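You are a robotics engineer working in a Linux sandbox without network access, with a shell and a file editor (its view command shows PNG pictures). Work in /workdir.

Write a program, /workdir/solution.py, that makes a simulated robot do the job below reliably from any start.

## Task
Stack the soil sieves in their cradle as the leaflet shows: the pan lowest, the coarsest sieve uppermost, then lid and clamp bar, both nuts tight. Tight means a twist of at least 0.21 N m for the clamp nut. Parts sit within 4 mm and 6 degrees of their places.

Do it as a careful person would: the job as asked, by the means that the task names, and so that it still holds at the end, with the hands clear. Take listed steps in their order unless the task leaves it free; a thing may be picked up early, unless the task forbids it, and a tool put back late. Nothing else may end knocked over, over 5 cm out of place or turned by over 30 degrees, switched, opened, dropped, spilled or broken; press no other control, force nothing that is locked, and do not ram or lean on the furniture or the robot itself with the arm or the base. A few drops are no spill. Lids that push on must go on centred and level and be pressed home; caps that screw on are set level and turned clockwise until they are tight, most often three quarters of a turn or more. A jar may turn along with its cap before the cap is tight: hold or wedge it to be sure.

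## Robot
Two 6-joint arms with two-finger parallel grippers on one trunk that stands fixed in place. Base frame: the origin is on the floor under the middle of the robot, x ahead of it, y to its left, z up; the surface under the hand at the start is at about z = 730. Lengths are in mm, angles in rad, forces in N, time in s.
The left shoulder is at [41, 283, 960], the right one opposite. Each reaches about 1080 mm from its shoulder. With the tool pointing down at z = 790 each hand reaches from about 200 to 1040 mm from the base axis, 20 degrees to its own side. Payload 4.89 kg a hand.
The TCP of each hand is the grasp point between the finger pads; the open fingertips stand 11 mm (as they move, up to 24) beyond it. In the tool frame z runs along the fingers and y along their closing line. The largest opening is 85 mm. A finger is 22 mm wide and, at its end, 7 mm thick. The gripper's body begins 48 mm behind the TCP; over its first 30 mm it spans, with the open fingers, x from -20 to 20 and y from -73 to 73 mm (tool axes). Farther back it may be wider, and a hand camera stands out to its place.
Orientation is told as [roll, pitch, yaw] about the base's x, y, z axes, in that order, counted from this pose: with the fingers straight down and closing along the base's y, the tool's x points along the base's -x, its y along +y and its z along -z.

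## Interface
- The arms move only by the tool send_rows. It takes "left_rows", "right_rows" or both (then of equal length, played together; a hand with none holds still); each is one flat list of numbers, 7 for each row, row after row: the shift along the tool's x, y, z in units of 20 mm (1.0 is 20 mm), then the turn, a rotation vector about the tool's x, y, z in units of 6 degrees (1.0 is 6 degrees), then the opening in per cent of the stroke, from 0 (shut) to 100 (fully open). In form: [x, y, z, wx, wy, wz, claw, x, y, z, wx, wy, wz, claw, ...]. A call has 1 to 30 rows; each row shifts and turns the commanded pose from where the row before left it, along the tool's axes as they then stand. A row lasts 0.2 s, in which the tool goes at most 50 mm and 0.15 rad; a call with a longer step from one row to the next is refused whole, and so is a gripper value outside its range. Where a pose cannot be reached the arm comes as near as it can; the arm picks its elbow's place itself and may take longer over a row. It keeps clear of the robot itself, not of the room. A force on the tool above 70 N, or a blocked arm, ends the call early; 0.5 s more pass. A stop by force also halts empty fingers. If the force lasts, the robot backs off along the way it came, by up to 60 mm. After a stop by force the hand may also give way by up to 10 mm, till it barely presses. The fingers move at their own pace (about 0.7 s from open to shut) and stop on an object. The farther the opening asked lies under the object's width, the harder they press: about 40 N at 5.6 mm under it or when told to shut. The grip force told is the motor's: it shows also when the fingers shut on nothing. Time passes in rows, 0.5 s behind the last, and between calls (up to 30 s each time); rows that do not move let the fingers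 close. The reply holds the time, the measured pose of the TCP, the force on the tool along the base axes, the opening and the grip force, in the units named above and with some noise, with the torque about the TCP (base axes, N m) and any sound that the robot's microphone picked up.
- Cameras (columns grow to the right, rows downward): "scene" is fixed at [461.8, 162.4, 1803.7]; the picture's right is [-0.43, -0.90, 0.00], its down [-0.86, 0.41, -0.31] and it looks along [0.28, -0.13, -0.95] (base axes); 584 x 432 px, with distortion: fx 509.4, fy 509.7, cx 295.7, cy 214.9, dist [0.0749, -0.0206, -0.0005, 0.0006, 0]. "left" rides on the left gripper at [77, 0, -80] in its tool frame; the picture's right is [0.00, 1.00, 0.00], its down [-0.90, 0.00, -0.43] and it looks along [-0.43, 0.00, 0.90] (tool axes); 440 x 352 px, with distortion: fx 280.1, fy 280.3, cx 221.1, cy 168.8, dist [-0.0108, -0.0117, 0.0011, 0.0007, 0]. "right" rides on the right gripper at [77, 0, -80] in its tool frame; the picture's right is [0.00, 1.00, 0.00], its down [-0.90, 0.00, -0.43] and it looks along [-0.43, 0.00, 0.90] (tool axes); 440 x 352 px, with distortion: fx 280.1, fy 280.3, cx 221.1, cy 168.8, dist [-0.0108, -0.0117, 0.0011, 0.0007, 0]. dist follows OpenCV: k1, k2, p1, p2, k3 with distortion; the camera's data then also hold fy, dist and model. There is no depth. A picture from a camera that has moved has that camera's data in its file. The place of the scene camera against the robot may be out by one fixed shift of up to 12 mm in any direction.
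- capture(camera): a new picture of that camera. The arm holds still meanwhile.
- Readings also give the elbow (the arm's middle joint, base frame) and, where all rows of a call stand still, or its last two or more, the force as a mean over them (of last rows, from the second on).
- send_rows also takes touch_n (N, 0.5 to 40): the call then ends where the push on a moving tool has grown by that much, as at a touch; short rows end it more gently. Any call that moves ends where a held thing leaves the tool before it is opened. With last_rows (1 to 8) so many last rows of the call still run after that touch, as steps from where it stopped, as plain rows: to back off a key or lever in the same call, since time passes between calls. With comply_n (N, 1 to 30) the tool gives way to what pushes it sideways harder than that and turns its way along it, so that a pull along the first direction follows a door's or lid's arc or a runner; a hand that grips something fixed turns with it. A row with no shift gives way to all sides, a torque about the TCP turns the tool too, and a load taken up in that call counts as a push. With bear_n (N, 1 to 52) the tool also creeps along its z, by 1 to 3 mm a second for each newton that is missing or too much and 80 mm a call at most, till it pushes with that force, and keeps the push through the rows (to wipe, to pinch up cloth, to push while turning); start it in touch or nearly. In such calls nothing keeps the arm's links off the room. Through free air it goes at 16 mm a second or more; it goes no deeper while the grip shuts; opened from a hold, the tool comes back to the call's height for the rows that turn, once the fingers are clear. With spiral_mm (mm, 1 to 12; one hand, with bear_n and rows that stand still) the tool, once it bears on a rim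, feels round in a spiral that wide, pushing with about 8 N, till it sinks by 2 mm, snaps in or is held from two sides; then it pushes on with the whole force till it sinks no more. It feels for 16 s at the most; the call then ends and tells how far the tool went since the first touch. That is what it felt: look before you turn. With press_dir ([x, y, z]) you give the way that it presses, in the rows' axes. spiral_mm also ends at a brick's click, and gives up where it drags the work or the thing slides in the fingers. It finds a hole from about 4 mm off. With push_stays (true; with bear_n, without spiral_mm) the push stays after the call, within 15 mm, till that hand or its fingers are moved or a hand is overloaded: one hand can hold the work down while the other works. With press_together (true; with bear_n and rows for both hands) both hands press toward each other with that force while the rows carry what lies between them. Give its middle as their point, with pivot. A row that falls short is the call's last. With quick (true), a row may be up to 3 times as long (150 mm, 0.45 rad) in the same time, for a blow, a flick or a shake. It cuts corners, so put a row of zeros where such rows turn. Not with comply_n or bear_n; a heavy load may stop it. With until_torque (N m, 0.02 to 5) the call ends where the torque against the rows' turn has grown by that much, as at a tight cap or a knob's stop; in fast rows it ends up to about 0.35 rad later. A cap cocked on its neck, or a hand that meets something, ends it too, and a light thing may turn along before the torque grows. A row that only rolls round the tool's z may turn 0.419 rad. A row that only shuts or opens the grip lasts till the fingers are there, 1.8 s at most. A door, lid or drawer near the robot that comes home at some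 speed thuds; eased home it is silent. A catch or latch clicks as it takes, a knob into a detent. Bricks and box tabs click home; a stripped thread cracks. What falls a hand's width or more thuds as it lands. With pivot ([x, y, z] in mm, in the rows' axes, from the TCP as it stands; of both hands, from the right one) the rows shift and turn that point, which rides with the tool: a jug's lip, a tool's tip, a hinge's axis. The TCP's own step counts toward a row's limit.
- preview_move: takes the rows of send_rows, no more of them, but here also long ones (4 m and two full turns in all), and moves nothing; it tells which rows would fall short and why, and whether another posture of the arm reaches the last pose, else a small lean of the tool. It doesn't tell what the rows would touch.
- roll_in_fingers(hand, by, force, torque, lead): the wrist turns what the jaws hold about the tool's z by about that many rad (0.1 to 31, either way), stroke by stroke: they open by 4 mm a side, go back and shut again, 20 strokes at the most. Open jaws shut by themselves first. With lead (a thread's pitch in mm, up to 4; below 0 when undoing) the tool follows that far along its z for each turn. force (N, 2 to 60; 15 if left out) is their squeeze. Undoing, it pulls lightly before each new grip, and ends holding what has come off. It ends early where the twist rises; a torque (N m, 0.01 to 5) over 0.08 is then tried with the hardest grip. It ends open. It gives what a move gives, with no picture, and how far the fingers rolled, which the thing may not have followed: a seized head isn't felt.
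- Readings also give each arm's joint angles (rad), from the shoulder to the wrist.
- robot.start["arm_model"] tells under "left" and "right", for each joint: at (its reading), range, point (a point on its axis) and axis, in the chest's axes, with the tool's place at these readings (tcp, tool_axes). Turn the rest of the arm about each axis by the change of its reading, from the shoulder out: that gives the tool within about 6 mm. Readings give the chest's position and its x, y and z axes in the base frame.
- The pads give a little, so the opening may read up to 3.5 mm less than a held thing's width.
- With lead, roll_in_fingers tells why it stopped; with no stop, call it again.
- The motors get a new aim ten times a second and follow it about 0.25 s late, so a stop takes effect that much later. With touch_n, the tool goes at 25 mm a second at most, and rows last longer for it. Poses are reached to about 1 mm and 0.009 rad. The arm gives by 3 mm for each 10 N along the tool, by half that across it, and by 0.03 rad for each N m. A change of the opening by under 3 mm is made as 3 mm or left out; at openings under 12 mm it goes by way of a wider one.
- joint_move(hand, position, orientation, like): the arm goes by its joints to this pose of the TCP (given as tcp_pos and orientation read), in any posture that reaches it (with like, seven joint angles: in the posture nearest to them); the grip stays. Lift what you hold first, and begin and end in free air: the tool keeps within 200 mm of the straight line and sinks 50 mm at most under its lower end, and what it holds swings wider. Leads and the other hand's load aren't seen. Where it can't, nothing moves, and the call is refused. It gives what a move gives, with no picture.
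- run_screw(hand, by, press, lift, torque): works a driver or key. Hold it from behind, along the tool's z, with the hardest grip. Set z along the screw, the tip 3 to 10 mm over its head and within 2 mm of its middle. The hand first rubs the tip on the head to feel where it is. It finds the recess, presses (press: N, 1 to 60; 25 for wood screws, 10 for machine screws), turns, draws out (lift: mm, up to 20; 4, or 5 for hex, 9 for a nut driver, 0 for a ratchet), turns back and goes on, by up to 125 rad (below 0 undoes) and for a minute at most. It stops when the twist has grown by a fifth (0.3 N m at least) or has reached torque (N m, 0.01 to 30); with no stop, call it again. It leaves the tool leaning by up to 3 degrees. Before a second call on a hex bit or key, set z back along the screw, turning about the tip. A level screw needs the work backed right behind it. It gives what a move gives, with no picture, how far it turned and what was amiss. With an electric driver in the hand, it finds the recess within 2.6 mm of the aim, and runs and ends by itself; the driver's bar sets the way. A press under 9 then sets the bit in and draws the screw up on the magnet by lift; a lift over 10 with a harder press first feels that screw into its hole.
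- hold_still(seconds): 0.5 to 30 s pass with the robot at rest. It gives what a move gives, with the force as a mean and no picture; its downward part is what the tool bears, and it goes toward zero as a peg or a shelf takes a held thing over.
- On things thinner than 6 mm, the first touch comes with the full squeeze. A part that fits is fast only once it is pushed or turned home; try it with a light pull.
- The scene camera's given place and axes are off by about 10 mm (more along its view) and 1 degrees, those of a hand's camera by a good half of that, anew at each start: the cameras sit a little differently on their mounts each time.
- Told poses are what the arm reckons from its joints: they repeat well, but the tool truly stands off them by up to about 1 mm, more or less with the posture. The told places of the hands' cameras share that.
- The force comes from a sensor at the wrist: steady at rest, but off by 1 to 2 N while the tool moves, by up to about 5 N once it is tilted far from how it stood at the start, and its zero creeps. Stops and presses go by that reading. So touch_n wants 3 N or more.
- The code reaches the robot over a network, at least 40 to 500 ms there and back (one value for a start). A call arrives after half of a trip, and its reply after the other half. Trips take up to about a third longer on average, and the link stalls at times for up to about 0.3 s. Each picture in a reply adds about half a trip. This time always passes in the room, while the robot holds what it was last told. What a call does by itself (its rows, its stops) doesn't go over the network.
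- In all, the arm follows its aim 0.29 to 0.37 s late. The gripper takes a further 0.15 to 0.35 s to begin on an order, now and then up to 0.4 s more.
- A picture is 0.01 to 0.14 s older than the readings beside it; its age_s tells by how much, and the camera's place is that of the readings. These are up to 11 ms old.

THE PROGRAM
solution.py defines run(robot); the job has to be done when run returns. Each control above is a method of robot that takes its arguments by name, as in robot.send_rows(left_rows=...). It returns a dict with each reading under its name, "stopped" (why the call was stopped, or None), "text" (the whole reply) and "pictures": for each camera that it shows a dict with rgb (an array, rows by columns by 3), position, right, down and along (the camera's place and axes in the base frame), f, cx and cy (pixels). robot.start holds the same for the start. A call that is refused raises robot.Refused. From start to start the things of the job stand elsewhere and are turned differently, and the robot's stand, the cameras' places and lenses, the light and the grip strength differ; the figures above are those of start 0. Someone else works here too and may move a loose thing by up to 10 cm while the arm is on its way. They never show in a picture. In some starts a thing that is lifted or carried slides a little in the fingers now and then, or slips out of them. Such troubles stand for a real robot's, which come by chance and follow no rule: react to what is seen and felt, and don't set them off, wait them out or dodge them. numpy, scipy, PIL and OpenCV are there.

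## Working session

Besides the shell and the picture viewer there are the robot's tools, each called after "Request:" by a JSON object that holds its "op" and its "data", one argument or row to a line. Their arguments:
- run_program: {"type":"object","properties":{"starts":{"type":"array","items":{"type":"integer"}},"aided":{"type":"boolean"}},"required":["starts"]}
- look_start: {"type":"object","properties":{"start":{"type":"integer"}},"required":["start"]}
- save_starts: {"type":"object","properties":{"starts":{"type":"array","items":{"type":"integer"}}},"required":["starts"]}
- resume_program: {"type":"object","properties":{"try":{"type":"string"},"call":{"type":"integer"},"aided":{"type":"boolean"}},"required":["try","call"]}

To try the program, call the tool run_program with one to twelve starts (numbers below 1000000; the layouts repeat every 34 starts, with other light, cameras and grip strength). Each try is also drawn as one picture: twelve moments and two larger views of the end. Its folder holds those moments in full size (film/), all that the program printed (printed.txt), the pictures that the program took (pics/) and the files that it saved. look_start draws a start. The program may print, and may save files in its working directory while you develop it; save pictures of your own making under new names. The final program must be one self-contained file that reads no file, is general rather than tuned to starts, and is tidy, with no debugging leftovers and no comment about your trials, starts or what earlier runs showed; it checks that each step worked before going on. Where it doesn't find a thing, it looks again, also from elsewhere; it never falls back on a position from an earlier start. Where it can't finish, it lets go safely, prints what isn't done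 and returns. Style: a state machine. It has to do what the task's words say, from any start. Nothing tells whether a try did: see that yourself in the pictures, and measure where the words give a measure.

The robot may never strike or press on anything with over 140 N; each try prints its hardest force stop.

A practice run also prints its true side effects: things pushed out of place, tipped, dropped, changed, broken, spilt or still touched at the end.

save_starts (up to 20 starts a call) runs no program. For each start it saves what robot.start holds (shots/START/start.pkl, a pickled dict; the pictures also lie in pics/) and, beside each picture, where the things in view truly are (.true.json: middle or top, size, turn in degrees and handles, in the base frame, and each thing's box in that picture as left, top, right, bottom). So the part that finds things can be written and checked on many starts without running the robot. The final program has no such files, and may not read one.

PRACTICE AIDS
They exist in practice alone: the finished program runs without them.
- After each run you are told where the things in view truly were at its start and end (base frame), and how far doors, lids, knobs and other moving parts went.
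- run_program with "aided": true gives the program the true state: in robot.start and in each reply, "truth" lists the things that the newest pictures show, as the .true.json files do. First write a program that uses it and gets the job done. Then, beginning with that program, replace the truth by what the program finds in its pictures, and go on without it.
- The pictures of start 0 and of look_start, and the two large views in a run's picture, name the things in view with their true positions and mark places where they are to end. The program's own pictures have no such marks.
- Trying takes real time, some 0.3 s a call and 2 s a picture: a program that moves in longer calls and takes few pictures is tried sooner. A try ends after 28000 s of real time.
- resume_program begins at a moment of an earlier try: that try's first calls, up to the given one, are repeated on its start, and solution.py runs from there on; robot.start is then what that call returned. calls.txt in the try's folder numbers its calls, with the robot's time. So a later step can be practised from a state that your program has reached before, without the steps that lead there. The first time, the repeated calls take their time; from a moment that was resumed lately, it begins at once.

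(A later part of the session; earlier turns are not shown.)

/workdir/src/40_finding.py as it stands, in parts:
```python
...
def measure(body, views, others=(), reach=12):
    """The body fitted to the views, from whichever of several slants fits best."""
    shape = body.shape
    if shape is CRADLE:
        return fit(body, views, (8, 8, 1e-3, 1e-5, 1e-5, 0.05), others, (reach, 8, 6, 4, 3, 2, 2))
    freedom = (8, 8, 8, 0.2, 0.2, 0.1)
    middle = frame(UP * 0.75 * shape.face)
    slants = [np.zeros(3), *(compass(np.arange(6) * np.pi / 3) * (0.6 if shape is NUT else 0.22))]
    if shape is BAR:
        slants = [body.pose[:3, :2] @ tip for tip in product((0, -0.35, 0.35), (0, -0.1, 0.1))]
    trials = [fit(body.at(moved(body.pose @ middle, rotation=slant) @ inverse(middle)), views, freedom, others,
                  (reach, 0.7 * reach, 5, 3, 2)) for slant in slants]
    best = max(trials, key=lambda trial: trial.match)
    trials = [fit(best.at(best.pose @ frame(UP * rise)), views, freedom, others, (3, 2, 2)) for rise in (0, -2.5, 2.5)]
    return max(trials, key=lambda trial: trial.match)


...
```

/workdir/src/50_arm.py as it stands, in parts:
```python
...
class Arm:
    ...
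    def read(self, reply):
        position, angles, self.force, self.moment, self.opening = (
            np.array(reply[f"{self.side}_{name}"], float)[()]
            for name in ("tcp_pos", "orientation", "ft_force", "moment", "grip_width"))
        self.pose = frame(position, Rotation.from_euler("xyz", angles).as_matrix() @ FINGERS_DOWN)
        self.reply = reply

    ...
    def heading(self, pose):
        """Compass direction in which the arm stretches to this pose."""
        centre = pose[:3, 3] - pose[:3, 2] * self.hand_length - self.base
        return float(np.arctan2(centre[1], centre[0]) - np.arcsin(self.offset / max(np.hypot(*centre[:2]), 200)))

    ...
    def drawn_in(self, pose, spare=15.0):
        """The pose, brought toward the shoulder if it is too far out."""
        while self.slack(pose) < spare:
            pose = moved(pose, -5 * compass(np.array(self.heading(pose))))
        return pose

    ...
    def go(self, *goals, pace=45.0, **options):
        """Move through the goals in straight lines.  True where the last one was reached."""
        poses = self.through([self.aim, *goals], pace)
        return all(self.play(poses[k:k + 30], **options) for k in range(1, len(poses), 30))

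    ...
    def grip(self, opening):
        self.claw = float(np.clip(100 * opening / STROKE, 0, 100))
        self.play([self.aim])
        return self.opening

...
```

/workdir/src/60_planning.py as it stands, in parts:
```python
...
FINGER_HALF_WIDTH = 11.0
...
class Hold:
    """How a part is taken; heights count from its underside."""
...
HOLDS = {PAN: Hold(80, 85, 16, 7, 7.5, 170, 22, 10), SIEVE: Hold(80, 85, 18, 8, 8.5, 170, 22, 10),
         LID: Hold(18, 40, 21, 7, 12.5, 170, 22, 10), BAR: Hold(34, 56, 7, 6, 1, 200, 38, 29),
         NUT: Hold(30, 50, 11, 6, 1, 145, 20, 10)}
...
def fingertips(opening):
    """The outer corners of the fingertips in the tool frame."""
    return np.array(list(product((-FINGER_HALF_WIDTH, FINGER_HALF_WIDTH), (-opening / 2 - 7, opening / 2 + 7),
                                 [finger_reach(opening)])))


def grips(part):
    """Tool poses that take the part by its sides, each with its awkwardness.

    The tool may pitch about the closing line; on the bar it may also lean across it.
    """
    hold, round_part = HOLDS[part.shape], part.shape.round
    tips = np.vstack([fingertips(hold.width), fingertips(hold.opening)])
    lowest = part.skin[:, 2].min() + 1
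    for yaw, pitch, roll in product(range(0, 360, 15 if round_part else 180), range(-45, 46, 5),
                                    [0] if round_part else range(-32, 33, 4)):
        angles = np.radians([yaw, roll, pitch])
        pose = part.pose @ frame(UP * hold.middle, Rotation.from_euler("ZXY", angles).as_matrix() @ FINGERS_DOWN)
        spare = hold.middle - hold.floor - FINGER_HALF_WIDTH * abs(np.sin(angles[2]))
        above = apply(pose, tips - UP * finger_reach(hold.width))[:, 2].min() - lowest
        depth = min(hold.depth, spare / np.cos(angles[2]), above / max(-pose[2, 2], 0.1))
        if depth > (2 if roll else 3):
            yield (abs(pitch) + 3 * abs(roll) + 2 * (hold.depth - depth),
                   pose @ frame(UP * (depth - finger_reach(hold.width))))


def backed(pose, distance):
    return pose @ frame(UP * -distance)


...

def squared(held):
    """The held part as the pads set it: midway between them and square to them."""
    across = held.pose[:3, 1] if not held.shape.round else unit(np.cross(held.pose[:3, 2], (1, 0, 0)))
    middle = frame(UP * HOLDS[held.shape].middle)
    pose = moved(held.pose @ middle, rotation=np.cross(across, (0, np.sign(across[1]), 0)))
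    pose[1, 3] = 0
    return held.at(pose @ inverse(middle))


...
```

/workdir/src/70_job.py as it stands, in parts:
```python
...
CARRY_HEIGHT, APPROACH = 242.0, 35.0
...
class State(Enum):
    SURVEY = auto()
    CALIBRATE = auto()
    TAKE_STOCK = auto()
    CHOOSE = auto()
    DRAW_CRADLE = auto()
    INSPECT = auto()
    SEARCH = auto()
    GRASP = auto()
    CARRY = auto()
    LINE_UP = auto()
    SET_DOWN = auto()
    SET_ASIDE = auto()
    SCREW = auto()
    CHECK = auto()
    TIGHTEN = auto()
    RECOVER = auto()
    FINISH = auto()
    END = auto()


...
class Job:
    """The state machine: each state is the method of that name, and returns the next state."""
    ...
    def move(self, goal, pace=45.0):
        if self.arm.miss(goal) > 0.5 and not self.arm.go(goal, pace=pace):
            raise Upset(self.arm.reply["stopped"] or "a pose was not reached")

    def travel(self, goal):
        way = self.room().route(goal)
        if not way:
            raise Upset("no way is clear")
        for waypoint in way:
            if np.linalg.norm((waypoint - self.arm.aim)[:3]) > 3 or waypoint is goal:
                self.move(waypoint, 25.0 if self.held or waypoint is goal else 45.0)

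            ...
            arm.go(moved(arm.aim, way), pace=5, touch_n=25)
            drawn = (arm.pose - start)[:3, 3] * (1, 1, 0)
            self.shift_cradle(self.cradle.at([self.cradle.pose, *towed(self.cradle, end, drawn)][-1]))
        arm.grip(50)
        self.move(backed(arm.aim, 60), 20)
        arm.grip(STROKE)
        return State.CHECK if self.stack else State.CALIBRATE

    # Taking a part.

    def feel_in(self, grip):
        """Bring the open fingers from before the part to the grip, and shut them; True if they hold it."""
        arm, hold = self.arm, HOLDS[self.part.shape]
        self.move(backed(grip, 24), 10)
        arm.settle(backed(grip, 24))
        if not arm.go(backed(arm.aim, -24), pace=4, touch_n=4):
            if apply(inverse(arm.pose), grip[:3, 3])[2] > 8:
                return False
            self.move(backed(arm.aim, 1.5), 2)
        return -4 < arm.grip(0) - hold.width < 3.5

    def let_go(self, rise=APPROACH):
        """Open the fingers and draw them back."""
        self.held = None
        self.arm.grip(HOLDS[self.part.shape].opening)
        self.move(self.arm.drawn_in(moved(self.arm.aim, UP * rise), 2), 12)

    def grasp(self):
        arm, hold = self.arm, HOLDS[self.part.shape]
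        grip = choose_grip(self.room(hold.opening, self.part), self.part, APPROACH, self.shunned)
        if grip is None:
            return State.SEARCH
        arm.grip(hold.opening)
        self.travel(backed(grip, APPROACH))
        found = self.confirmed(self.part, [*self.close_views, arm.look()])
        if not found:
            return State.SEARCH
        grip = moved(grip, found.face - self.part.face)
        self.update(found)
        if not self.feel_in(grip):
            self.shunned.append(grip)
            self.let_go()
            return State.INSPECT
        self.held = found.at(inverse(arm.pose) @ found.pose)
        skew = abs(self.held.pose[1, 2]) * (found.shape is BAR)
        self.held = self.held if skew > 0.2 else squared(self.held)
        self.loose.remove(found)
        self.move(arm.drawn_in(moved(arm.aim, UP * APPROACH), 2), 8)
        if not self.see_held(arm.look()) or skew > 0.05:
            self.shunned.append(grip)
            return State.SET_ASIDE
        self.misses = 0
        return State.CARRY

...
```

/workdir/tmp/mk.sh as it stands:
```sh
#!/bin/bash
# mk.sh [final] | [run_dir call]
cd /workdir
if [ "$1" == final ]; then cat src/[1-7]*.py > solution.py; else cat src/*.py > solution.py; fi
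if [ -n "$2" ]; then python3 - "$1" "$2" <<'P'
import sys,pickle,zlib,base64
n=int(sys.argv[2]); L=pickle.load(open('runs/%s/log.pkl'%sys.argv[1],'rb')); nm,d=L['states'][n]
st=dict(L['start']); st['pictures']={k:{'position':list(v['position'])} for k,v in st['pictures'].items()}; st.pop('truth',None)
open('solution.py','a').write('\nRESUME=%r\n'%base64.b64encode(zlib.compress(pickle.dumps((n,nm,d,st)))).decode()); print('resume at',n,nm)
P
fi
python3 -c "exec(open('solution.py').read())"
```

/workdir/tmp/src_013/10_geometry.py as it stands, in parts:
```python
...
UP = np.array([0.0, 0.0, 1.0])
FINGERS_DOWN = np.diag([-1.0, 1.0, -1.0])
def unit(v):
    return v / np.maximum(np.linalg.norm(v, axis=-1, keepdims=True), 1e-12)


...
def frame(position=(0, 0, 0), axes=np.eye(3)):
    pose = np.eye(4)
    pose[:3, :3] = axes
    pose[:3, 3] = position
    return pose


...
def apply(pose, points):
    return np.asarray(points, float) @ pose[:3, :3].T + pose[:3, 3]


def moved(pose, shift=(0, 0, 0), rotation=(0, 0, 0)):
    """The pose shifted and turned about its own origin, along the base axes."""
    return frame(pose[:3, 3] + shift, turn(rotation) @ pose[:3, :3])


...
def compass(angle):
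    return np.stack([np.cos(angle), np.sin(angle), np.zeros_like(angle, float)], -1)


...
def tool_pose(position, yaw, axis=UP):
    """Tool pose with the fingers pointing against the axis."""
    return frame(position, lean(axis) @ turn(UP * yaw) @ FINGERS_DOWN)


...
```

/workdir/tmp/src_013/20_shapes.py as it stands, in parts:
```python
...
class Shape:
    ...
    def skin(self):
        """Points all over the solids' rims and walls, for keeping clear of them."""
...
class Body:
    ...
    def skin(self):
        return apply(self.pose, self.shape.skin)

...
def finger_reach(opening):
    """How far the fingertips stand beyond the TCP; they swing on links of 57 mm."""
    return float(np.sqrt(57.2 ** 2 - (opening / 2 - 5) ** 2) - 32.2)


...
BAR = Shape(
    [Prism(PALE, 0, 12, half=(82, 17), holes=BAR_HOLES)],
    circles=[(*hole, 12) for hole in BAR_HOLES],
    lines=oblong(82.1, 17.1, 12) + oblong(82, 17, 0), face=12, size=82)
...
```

```bash
cd /workdir && cat tmp/o1.txt | cut -c1-220; cat > tmp/ed.py <<'P'
def edit(p,pairs):
    p='/workdir/src/'+p; s=open(p).read()
    for a,b in pairs:
        assert s.count(a)==1,(a,s.count(a)); s=s.replace(a,b)
    open(p,'w').write(s)
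def between(p,a,b,new):
    p='/workdir/src/'+p; s=open(p).read(); i=s.index(a); j=s.index(b,i+1) if b else len(s)
    open(p,'w').write(s[:i]+new+s[j:])
P
python3 - <<'P'
exec(open('/workdir/tmp/ed.py').read())
between('60_planning.py',"def grips(part):","def backed(",'''def grips(part):
    """Tool poses that take the part by its sides, each with its awkwardness.

    The tool may pitch about the closing line; on the bar it may also lean a little across it.
    """
    hold, round_part = HOLDS[part.shape], part.shape.round
    tips = np.vstack([fingertips(hold.width), fingertips(hold.opening)]) - UP * finger_reach(hold.width)
    lowest = part.skin[:, 2].min() + 1
    for yaw, pitch, roll in product(range(0, 360, 15 if round_part else 180), range(-45, 46, 5),
                                    [0] if round_part else range(-12, 13, 3)):
        axes = Rotation.from_euler("ZXY", (yaw, roll, pitch), degrees=True).as_matrix() @ FINGERS_DOWN
        local = frame(UP * hold.middle, axes)
        pose = part.pose @ local
        depth = min(hold.depth, (apply(local, tips)[:, 2].min() - hold.floor) / -local[2, 2],
                    (apply(pose, tips)[:, 2].min() - lowest) / max(-pose[2, 2], 0.1))
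        if depth - hold.width / 2 * abs(axes[2, 1]) > (3 if round_part else -1):
            yield (abs(pitch) + 3 * abs(roll) + 2 * (hold.depth - depth),
                   pose @ frame(UP * (depth - finger_reach(hold.width))))


''')
edit('60_planning.py',[("BAR: Hold(34, 56, 7, 6, 1, 200, 38, 29)","BAR: Hold(34, 52, 7, 6, 0, 200, 38, 29)"),
('''def squared(held):''','''def behind(bar, heading, opening):
    """Tool pose with both fingertips just behind the bar, and the level direction away from the robot."""
    ahead = unit(np.cross(bar.pose[:3, 0], UP))
    ahead *= np.copysign(1, ahead @ compass(np.array(heading)))
    section = apply(bar.pose, list(product([0], (-17, 17), (0, 12))))
    edge = max(section, key=lambda corner: corner @ (ahead + 0.2 * UP))
    pose = tool_pose(edge + 7 * (ahead - UP), np.arctan2(ahead[1], ahead[0]), unit(UP - 0.4 * ahead))
    return pose @ frame((-FINGER_HALF_WIDTH, 0, -finger_reach(opening))), ahead


def squared(held):'''),
])
edit('40_finding.py',[("        slants = [body.pose[:3, :2] @ tip for tip in product((0, -0.35, 0.35), (0, -0.1, 0.1))]\n",
"        slants = [body.pose[:3, :2] @ tip for tip in product((0, -0.35, 0.35, -1.57, 1.57), (0, -0.1, 0.1))]\n")])
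edit('70_job.py',[("    GRASP = auto()\n","    RAKE = auto()\n    GRASP = auto()\n"),
("""        if grip is None:
            return State.SEARCH
""","""        if grip is None:
            return State.RAKE if self.part.shape is BAR else State.SEARCH
"""),
("""    # Taking a part.
""","""    # Taking a part.

    def rake(self):
        \"\"\"Draw a bar that lies too far out, or stands on its edge, toward the robot.\"\"\"
        arm = self.arm
        pose, ahead = behind(self.part, arm.heading(self.part.pose), arm.grip(40))
        self.travel(arm.drawn_in(moved(pose, UP * 25), 2))
        arm.go(arm.drawn_in(pose, 2), pace=4, touch_n=4)
        arm.go(moved(arm.aim, -50 * ahead), pace=4, touch_n=8)
        self.move(moved(arm.aim, UP * APPROACH + 5 * ahead), 8)
        return State.SEARCH
"""),
("""        skew = abs(self.held.pose[1, 2]) * (found.shape is BAR)
        self.held = self.held if skew > 0.2 else squared(self.held)
""","""        skew = abs(self.held.pose[1, 2]) * (found.shape is BAR)
        self.held = squared(self.held)
"""),
])
P
cat > src/95_exp.py <<'P'

Job.next_part=lambda j:next((b for b in j.loose if b.name=='bar'),None)
Job.handy=lambda *a:True
_k=[0]
def _carry(j):
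    _k[0]+=1
    return State.SET_ASIDE if _k[0]<2 else State.FINISH
Job.carry=_carry
P
python3 tmp/c10.py 2 8 15 21 23 | grep -o "bar[lr] [^|]*\|bar NOGRIP"; tmp/mk.sh
```

```text
barl rel6 tilt8 tw83 gap174 sl16 ov0->gap3 tw47 
barl rel10 tilt5 tw-22 gap259 sl5 ov0->gap4 tw-82 
barl rel9 tilt6 tw79 gap245 sl19 ov0->gap3 tw-36 5s
bar NOGRIP
barl rel6 tilt6 tw-81 gap213 sl7 ov0->gap4 tw-42 
```

Request:
{"op": "run_program", "data": {
  "starts": [21,23]
}}

```text
start 21: the program ran to its end; ended at 322 s after 187 calls; force stops 0; side effects: sieves green on the floor; picture: runs/018_start21/film.png
truly, at the start (base frame, mm): sieve cradle middle [835.0, -36.0, 827.0], turned -55.0 degrees; sieve pan middle [875.0, 328.0, 749.0], turned 151.0 degrees; yellow soil sieve middle [731.0, -270.0, 752.0], turned 164.0 degrees; blue soil sieve middle [889.0, 150.0, 752.0], turned -88.0 degrees; red soil sieve middle [858.0, -443.0, 752.0], turned -171.0 degrees; green soil sieve middle [697.0, 275.0, 752.0], turned -46.0 degrees; orange soil sieve middle [887.0, -228.0, 751.0], turned 96.0 degrees; purple soil sieve middle [725.0, 134.0, 752.0], turned -32.0 degrees; sieve lid middle [723.0, -389.0, 752.0], turned 1.0 degrees; clamp bar middle [1007.0, 301.0, 747.0], turned -114.0 degrees; clamp nut middle [960.0, -389.0, 746.0], turned -75.0 degrees; clamp nut middle [957.0, -482.0, 741.0], turned 171.0 degrees; clamp board middle [855.0, -355.0, 734.0], turned -88.0 degrees
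truly, at the end (base frame, mm): sieve cradle middle [835.0, -36.0, 827.0], turned -55.0 degrees; sieve pan middle [848.0, 336.0, 749.0], turned 155.0 degrees; yellow soil sieve middle [731.0, -270.0, 752.0], turned 164.0 degrees; blue soil sieve middle [872.0, 158.0, 752.0], turned -84.0 degrees; red soil sieve middle [858.0, -443.0, 752.0], turned -171.0 degrees; green soil sieve middle [275.0, -52.0, 14.0], turned 140.0 degrees; orange soil sieve middle [887.0, -228.0, 751.0], turned 96.0 degrees; purple soil sieve middle [710.0, 130.0, 752.0], turned -28.0 degrees; sieve lid middle [723.0, -389.0, 752.0], turned 1.0 degrees; clamp bar middle [796.0, 236.0, 744.0], turned 90.0 degrees; clamp nut middle [960.0, -389.0, 746.0], turned -75.0 degrees; clamp nut middle [957.0, -482.0, 741.0], turned 171.0 degrees; clamp board middle [855.0, -355.0, 734.0], turned -88.0 degrees
270)0.89 red(858,-442)0.88 ora(887,-225)0.86 gre(692,273)0.85 blu(887,149)0.77 pur(723,133)0.85 lid(723,-388)0.72 pan(874,326)0.70 nut(959,-389)0.90 nut(958,-485)0.80 bar(967,323)0.90
#90 t155 c0 l choose -> INSPECT ======== bar
      seen bar: [965.9 322.4 743.5] t9.7 y66 m0.85 (2 views)
#90 t174 c1 l inspect -> GRASP 
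      grip [966.7 323.  770.3] t0.8 y66 rel tilt 10 twist 64 slack 14 gap 10
      seen bar: [965.9 322.3 743.4] t9.7 y66 m0.84 (3 views)
      feel_in True off [-0.4 -0.2 -0.5] w34.3
#96 t191 c2 l grasp -> SET_ASIDE held [ -0.8  -0.4 -26.6] t10.0 y-0 m0.68 w34.3
      ! #110 [821.7 235.2 764.1] F[1.1 0.  0.6] w34.3: stopped in row 20 (left hand): touch
      ! #111 [821.7 235.2 764. ] F[0.3 0.2 0.4] w34.3: stopped in row 4 (left hand): touch
      height 7.6 off [ 0.5 -0.2] F[0.3 0.2 0.4]
#105 t207 c3 l set_aside -> CHECK 
#113 t221 c0 l check -> CHOOSE cradle [834.3 -36.3 730. ] t0.0 y124 m0.81
#124 t221 c0 l choose -> INSPECT ======== bar
      seen bar: [825.8 234.6 737.9] t0.2 y0 m0.80 (2 views)
#124 t230 c1 l inspect -> GRASP 
      grip [825.8 234.7 762.6] t0.2 y0 rel tilt 0 twist 4 slack 139 gap 10
      seen bar: [825.8 234.6 737.9] t0.3 y0 m0.82 (3 views)
      feel_in True off [ 0.3 -0.1  0.3] w34.1
#131 t246 c3 l grasp -> CARRY held [ -0.8  -0.1 -24.2] t2.5 y-0 m0.79 w34.1
      ! #145 [795.5 233.1 774. ] F[ 0.5 -0.7  1.1] w34.1: stopped in row 13 (left hand): touch
      ! #146 [795.5 233.2 774. ] F[ 0.5 -0.7  1.1] w34.1: stopped in row 4 (left hand): touch
      height 19.8 off [0.4 0.1] F[ 0.5 -0.7  1.1]
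#140 t262 c3 l set_aside -> CHECK 
#148 t275 c0 l check -> CHOOSE cradle [834.3 -36.3 730. ] t0.0 y124 m0.82
#159 t275 c0 l choose -> INSPECT ======== bar
      seen bar: [793.7 235.6 737.8] t1.9 y-93 m0.88 (2 views)
#159 t286 c1 l inspect -> GRASP 
      grip [792.8 235.8 762.5] t1.9 y-93 rel tilt 0 twist -89 slack 180 gap 4
      seen bar: [793.6 235.7 737.9] t1.7 y-93 m0.84 (3 views)
      feel_in True off [-0.5 -0.   0.6] w34.3
#167 t301 c3 l grasp -> CARRY held [  0.3  -0.1 -24.1] t3.5 y-0 m0.81 w34.3
      ! #181 [795.2 234.4 763.1] F[ 0.3 -0.1  1.7] w34.1: stopped in row 19 (left hand): touch
      ! #182 [795.2 234.3 763.1] F[ 0.3 -0.6  1. ] w34.1: stopped in row 3 (left hand): touch
      height 9.0 off [0.1 0.5] F[ 0.3 -0.6  1. ]
#176 t317 c3 l set_aside -> CHECK 
#176 t322 c3 l finish -> END 
not done: pan, yellow sieve, blue sieve, red sieve, green sieve, orange sieve, purple sieve, lid, bar, nut, nut, tightening

start 23: the program ran to its end; ended at 251 s after 134 calls; force stops 0; side effects: none; picture: runs/018_start23/film.png
truly, at the start (base frame, mm): sieve cradle middle [885.0, -137.0, 827.0], turned 65.0 degrees; sieve pan middle [855.0, 268.0, 749.0], turned -16.0 degrees; yellow soil sieve middle [762.0, -358.0, 752.0], turned -83.0 degrees; blue soil sieve middle [883.0, 124.0, 752.0], turned 57.0 degrees; red soil sieve middle [863.0, -470.0, 752.0], turned 3.0 degrees; green soil sieve middle [691.0, 323.0, 750.0], turned -145.0 degrees; orange soil sieve middle [877.0, -362.0, 752.0], turned -100.0 degrees; purple soil sieve middle [752.0, 114.0, 752.0], turned -27.0 degrees; sieve lid middle [737.0, -518.0, 752.0], turned 124.0 degrees; clamp bar middle [977.0, 224.0, 751.0], turned -83.0 degrees; clamp nut middle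 [1002.0, -436.0, 746.0], turned 11.0 degrees; clamp nut middle [972.0, -525.0, 746.0], turned 74.0 degrees; sieve board middle [858.0, 210.0, 737.0], turned -83.0 degrees
truly, at the end (base frame, mm): sieve cradle middle [885.0, -137.0, 827.0], turned 65.0 degrees; sieve pan middle [855.0, 268.0, 749.0], turned -16.0 degrees; yellow soil sieve middle [762.0, -358.0, 752.0], turned -83.0 degrees; blue soil sieve middle [883.0, 124.0, 752.0], turned 57.0 degrees; red soil sieve middle [863.0, -470.0, 752.0], turned 3.0 degrees; green soil sieve middle [691.0, 323.0, 750.0], turned -145.0 degrees; orange soil sieve middle [877.0, -362.0, 752.0], turned -100.0 degrees; purple soil sieve middle [752.0, 114.0, 752.0], turned -27.0 degrees; sieve lid middle [737.0, -518.0, 752.0], turned 124.0 degrees; clamp bar middle [840.0, 25.0, 736.0], turned 180.0 degrees; clamp nut middle [1002.0, -436.0, 746.0], turned 11.0 degrees; clamp nut middle [972.0, -525.0, 746.0], turned 74.0 degrees; clamp board middle [855.0, -419.0, 734.0], turned -92.0 degrees
#0 t33 c3 l survey -> CALIBRATE 
#27 t87 c4 r calibrate -> TAKE_STOCK cradle [ 885.  -137.7  730. ] t0.0 y65 m0.90 mounts [-1.8 -2.1 -4.3] [ 2.6 -0.6 -1.3]
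#65 t87 c32 r take_stock -> CHOOSE red(862,-471)0.91 yel(762,-358)0.90 ora(877,-362)0.87 gre(689,324)0.86 pur(751,114)0.93 blu(883,123)0.80 bar(976,224)0.92 pan(854,267)0.78 lid(737,-519)0.76 nut(1001,-437)0.92 nut(971,-526)0.92
#65 t63 c0 l choose -> INSPECT ======== bar
      seen bar: [977.6 224.  745.2] t0.3 y97 m0.73 (2 views)
#67 t134 c1 l inspect -> GRASP 
      grip [976.4 225.6 771.8] t5.7 y-83 rel tilt 6 twist -80 slack 6 gap 31
      seen bar: [977.3 224.3 745.7] t2.4 y97 m0.76 (3 views)
      feel_in True off [-0.3  0.3 -0.2] w34.0
#75 t152 c3 l grasp -> CARRY held [ -0.2  -0.4 -26.7] t4.5 y-180 m0.80 w34.0
      ! #90 [837.4  24.8 757.9] F[0.9 0.6 0.2] w34.0: stopped in row 22 (left hand): touch
      ! #91 [837.1  25.  757.9] F[0.4 0.  0.5] w34.0: stopped in row 4 (left hand): touch
      height 1.3 off [-1.  -0.4] F[0.4 0.  0.5]
#85 t172 c3 l set_aside -> CHECK 
#93 t194 c0 r check -> CHOOSE cradle [ 885.1 -137.4  730. ] t0.0 y65 m0.89
#107 t194 c0 r choose -> INSPECT ======== bar
      seen bar: [839.3  25.2 730.1] t0.4 y179 m0.81 (2 views)
#107 t203 c1 r inspect -> GRASP 
      grip [839.4  25.3 754.8] t0.4 y-1 rel tilt 0 twist -22 slack 27 gap 4
      seen bar: [839.4  25.2 730.1] t0.4 y179 m0.81 (3 views)
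      feel_in True off [-0.2  0.4  0.4] w34.0
#114 t220 c3 r grasp -> CARRY held [ -0.5   0.  -24. ] t2.4 y-180 m0.74 w34.0
      ! #128 [838.9  25.2 756.1] F[ 0.3 -0.3 -2.2] w34.0: stopped in row 23 (right hand): touch
      ! #129 [839.1  25.4 755.1] F[-0.2 -0.3 -0.3] w34.0: stopped in row 5 (right hand): touch
      height 1.1 off [0.6 0.4] F[-0.2 -0.3 -0.3]
#123 t243 c3 r set_aside -> CHECK 
#123 t251 c3 r finish -> END 
not done: pan, yellow sieve, blue sieve, red sieve, green sieve, orange sieve, purple sieve, lid, bar, nut, nut, tightening
```

```bash
cd /workdir; ls; ls src; wc -l src/*; cat tmp/o1.txt | tail -30; cat src/95_exp.py
```

```text
pics
runs
shots
solution.py
src
start0
tmp
10_geometry.py
20_shapes.py
30_vision.py
40_finding.py
50_arm.py
60_planning.py
70_job.py
90_dev.py
95_exp.py
   91 src/10_geometry.py
  210 src/20_shapes.py
  184 src/30_vision.py
  219 src/40_finding.py
  191 src/50_arm.py
  152 src/60_planning.py
  595 src/70_job.py
   77 src/90_dev.py
    8 src/95_exp.py
 1727 total
1 11 35s blu 0.91 ora 0.89 yel 0.88 red 0.88 gre 0.87 pur 0.84 bar 0.93 pan 0.81 lid 0.74 nut 0.91 nut 0.77 | cradle [(0.4, 175)] 0.94
2 11 29s red 0.86 ora 0.86 blu 0.85 gre 0.82 pur 0.81 yel 0.84 bar 0.82 lid 0.71 pan 0.68 nut 0.89 nut 0.84 | cradle [(0.43, 223)] 0.94
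3 11 32s yel 0.91 gre 0.87 red 0.86 ora 0.86 blu 0.82 pur 0.87 ERR4 bar 0.94 pan 0.80 lid 0.75 nut 0.93 nut 0.92 | cradle [(0.44, 340)] 0.96
5 11 37s gre 0.87 yel 0.86 ora 0.86 blu 0.85 pur 0.83 red 0.82 bar 0.91 pan 0.79 lid 0.71 nut 0.89 nut 0.89 | cradle [(0.36, 353)] 0.94
6 11 32s blu 0.89 ora 0.88 red 0.87 yel 0.86 gre 0.86 pur 0.81 bar 0.86 pan 0.77 lid 0.74 nut 0.93 nut 0.85 | cradle [(0.43, 195)] 0.96
8 11 30s yel 0.89 red 0.87 ora 0.86 blu 0.86 gre 0.82 pur 0.80 bar 0.81 lid 0.71 pan 0.69 nut 0.92 nut 0.90 | cradle [(0.47, 436)] 0.95
10 11 36s gre 0.89 ora 0.88 red 0.86 yel 0.85 blu 0.83 pur 0.84 bar 0.93 pan 0.80 lid 0.77 nut 0.92 nut 0.85 | cradle [(0.54, 220)] 0.93
12 11 39s yel 0.88 ora 0.86 red 0.86 blu 0.85 gre 0.81 pur 0.80 bar 0.87 pan 0.72 lid 0.72 nut 0.90 nut 0.83 | cradle [(0.39, 317)] 0.91
14 11 44s red 0.90 yel 0.87 gre 0.87 ora 0.86 blu 0.84 pur 0.81 bar 0.94 pan 0.75 lid 0.71 nut 0.91 nut 0.85 | cradle [(0.39, 201)] 0.93
15 11 42s yel 0.90 ora 0.90 blu 0.88 red 0.88 gre 0.86 pur 0.76 bar 0.88 pan 0.77 lid 0.79 nut 0.93 nut 0.92 | cradle [(0.39, 373)] 0.92
16 11 30s blu 0.88 yel 0.87 red 0.86 ora 0.86 pur 0.85 gre 0.86 bar 0.92 pan 0.75 lid 0.72 nut 0.92 nut 0.91 | cradle [(0.53, 302)] 0.95
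18 11 32s yel 0.91 blu 0.91 red 0.90 ora 0.88 pur 0.84 gre 0.84 bar 0.87 pan 0.77 lid 0.74 nut 0.91 nut 0.90 | cradle [(0.38, 290)] 0.93
21 11 26s yel 0.89 ora 0.88 red 0.88 gre 0.83 blu 0.79 pur 0.85 bar 0.74 lid 0.71 pan 0.70 nut 0.89 nut 0.79 | cradle [(0.44, 189)] 0.95
23 11 32s red 0.92 yel 0.90 ora 0.88 gre 0.86 blu 0.83 pur 0.91 bar 0.93 pan 0.79 lid 0.75 nut 0.91 nut 0.91 | cradle [(0.45, 323)] 0.96

Job.next_part=lambda j:next((b for b in j.loose if b.name=='bar'),None)
Job.handy=lambda *a:True
_k=[0]
def _carry(j):
    _k[0]+=1
    return State.SET_ASIDE if _k[0]<2 else State.FINISH
Job.carry=_carry
```

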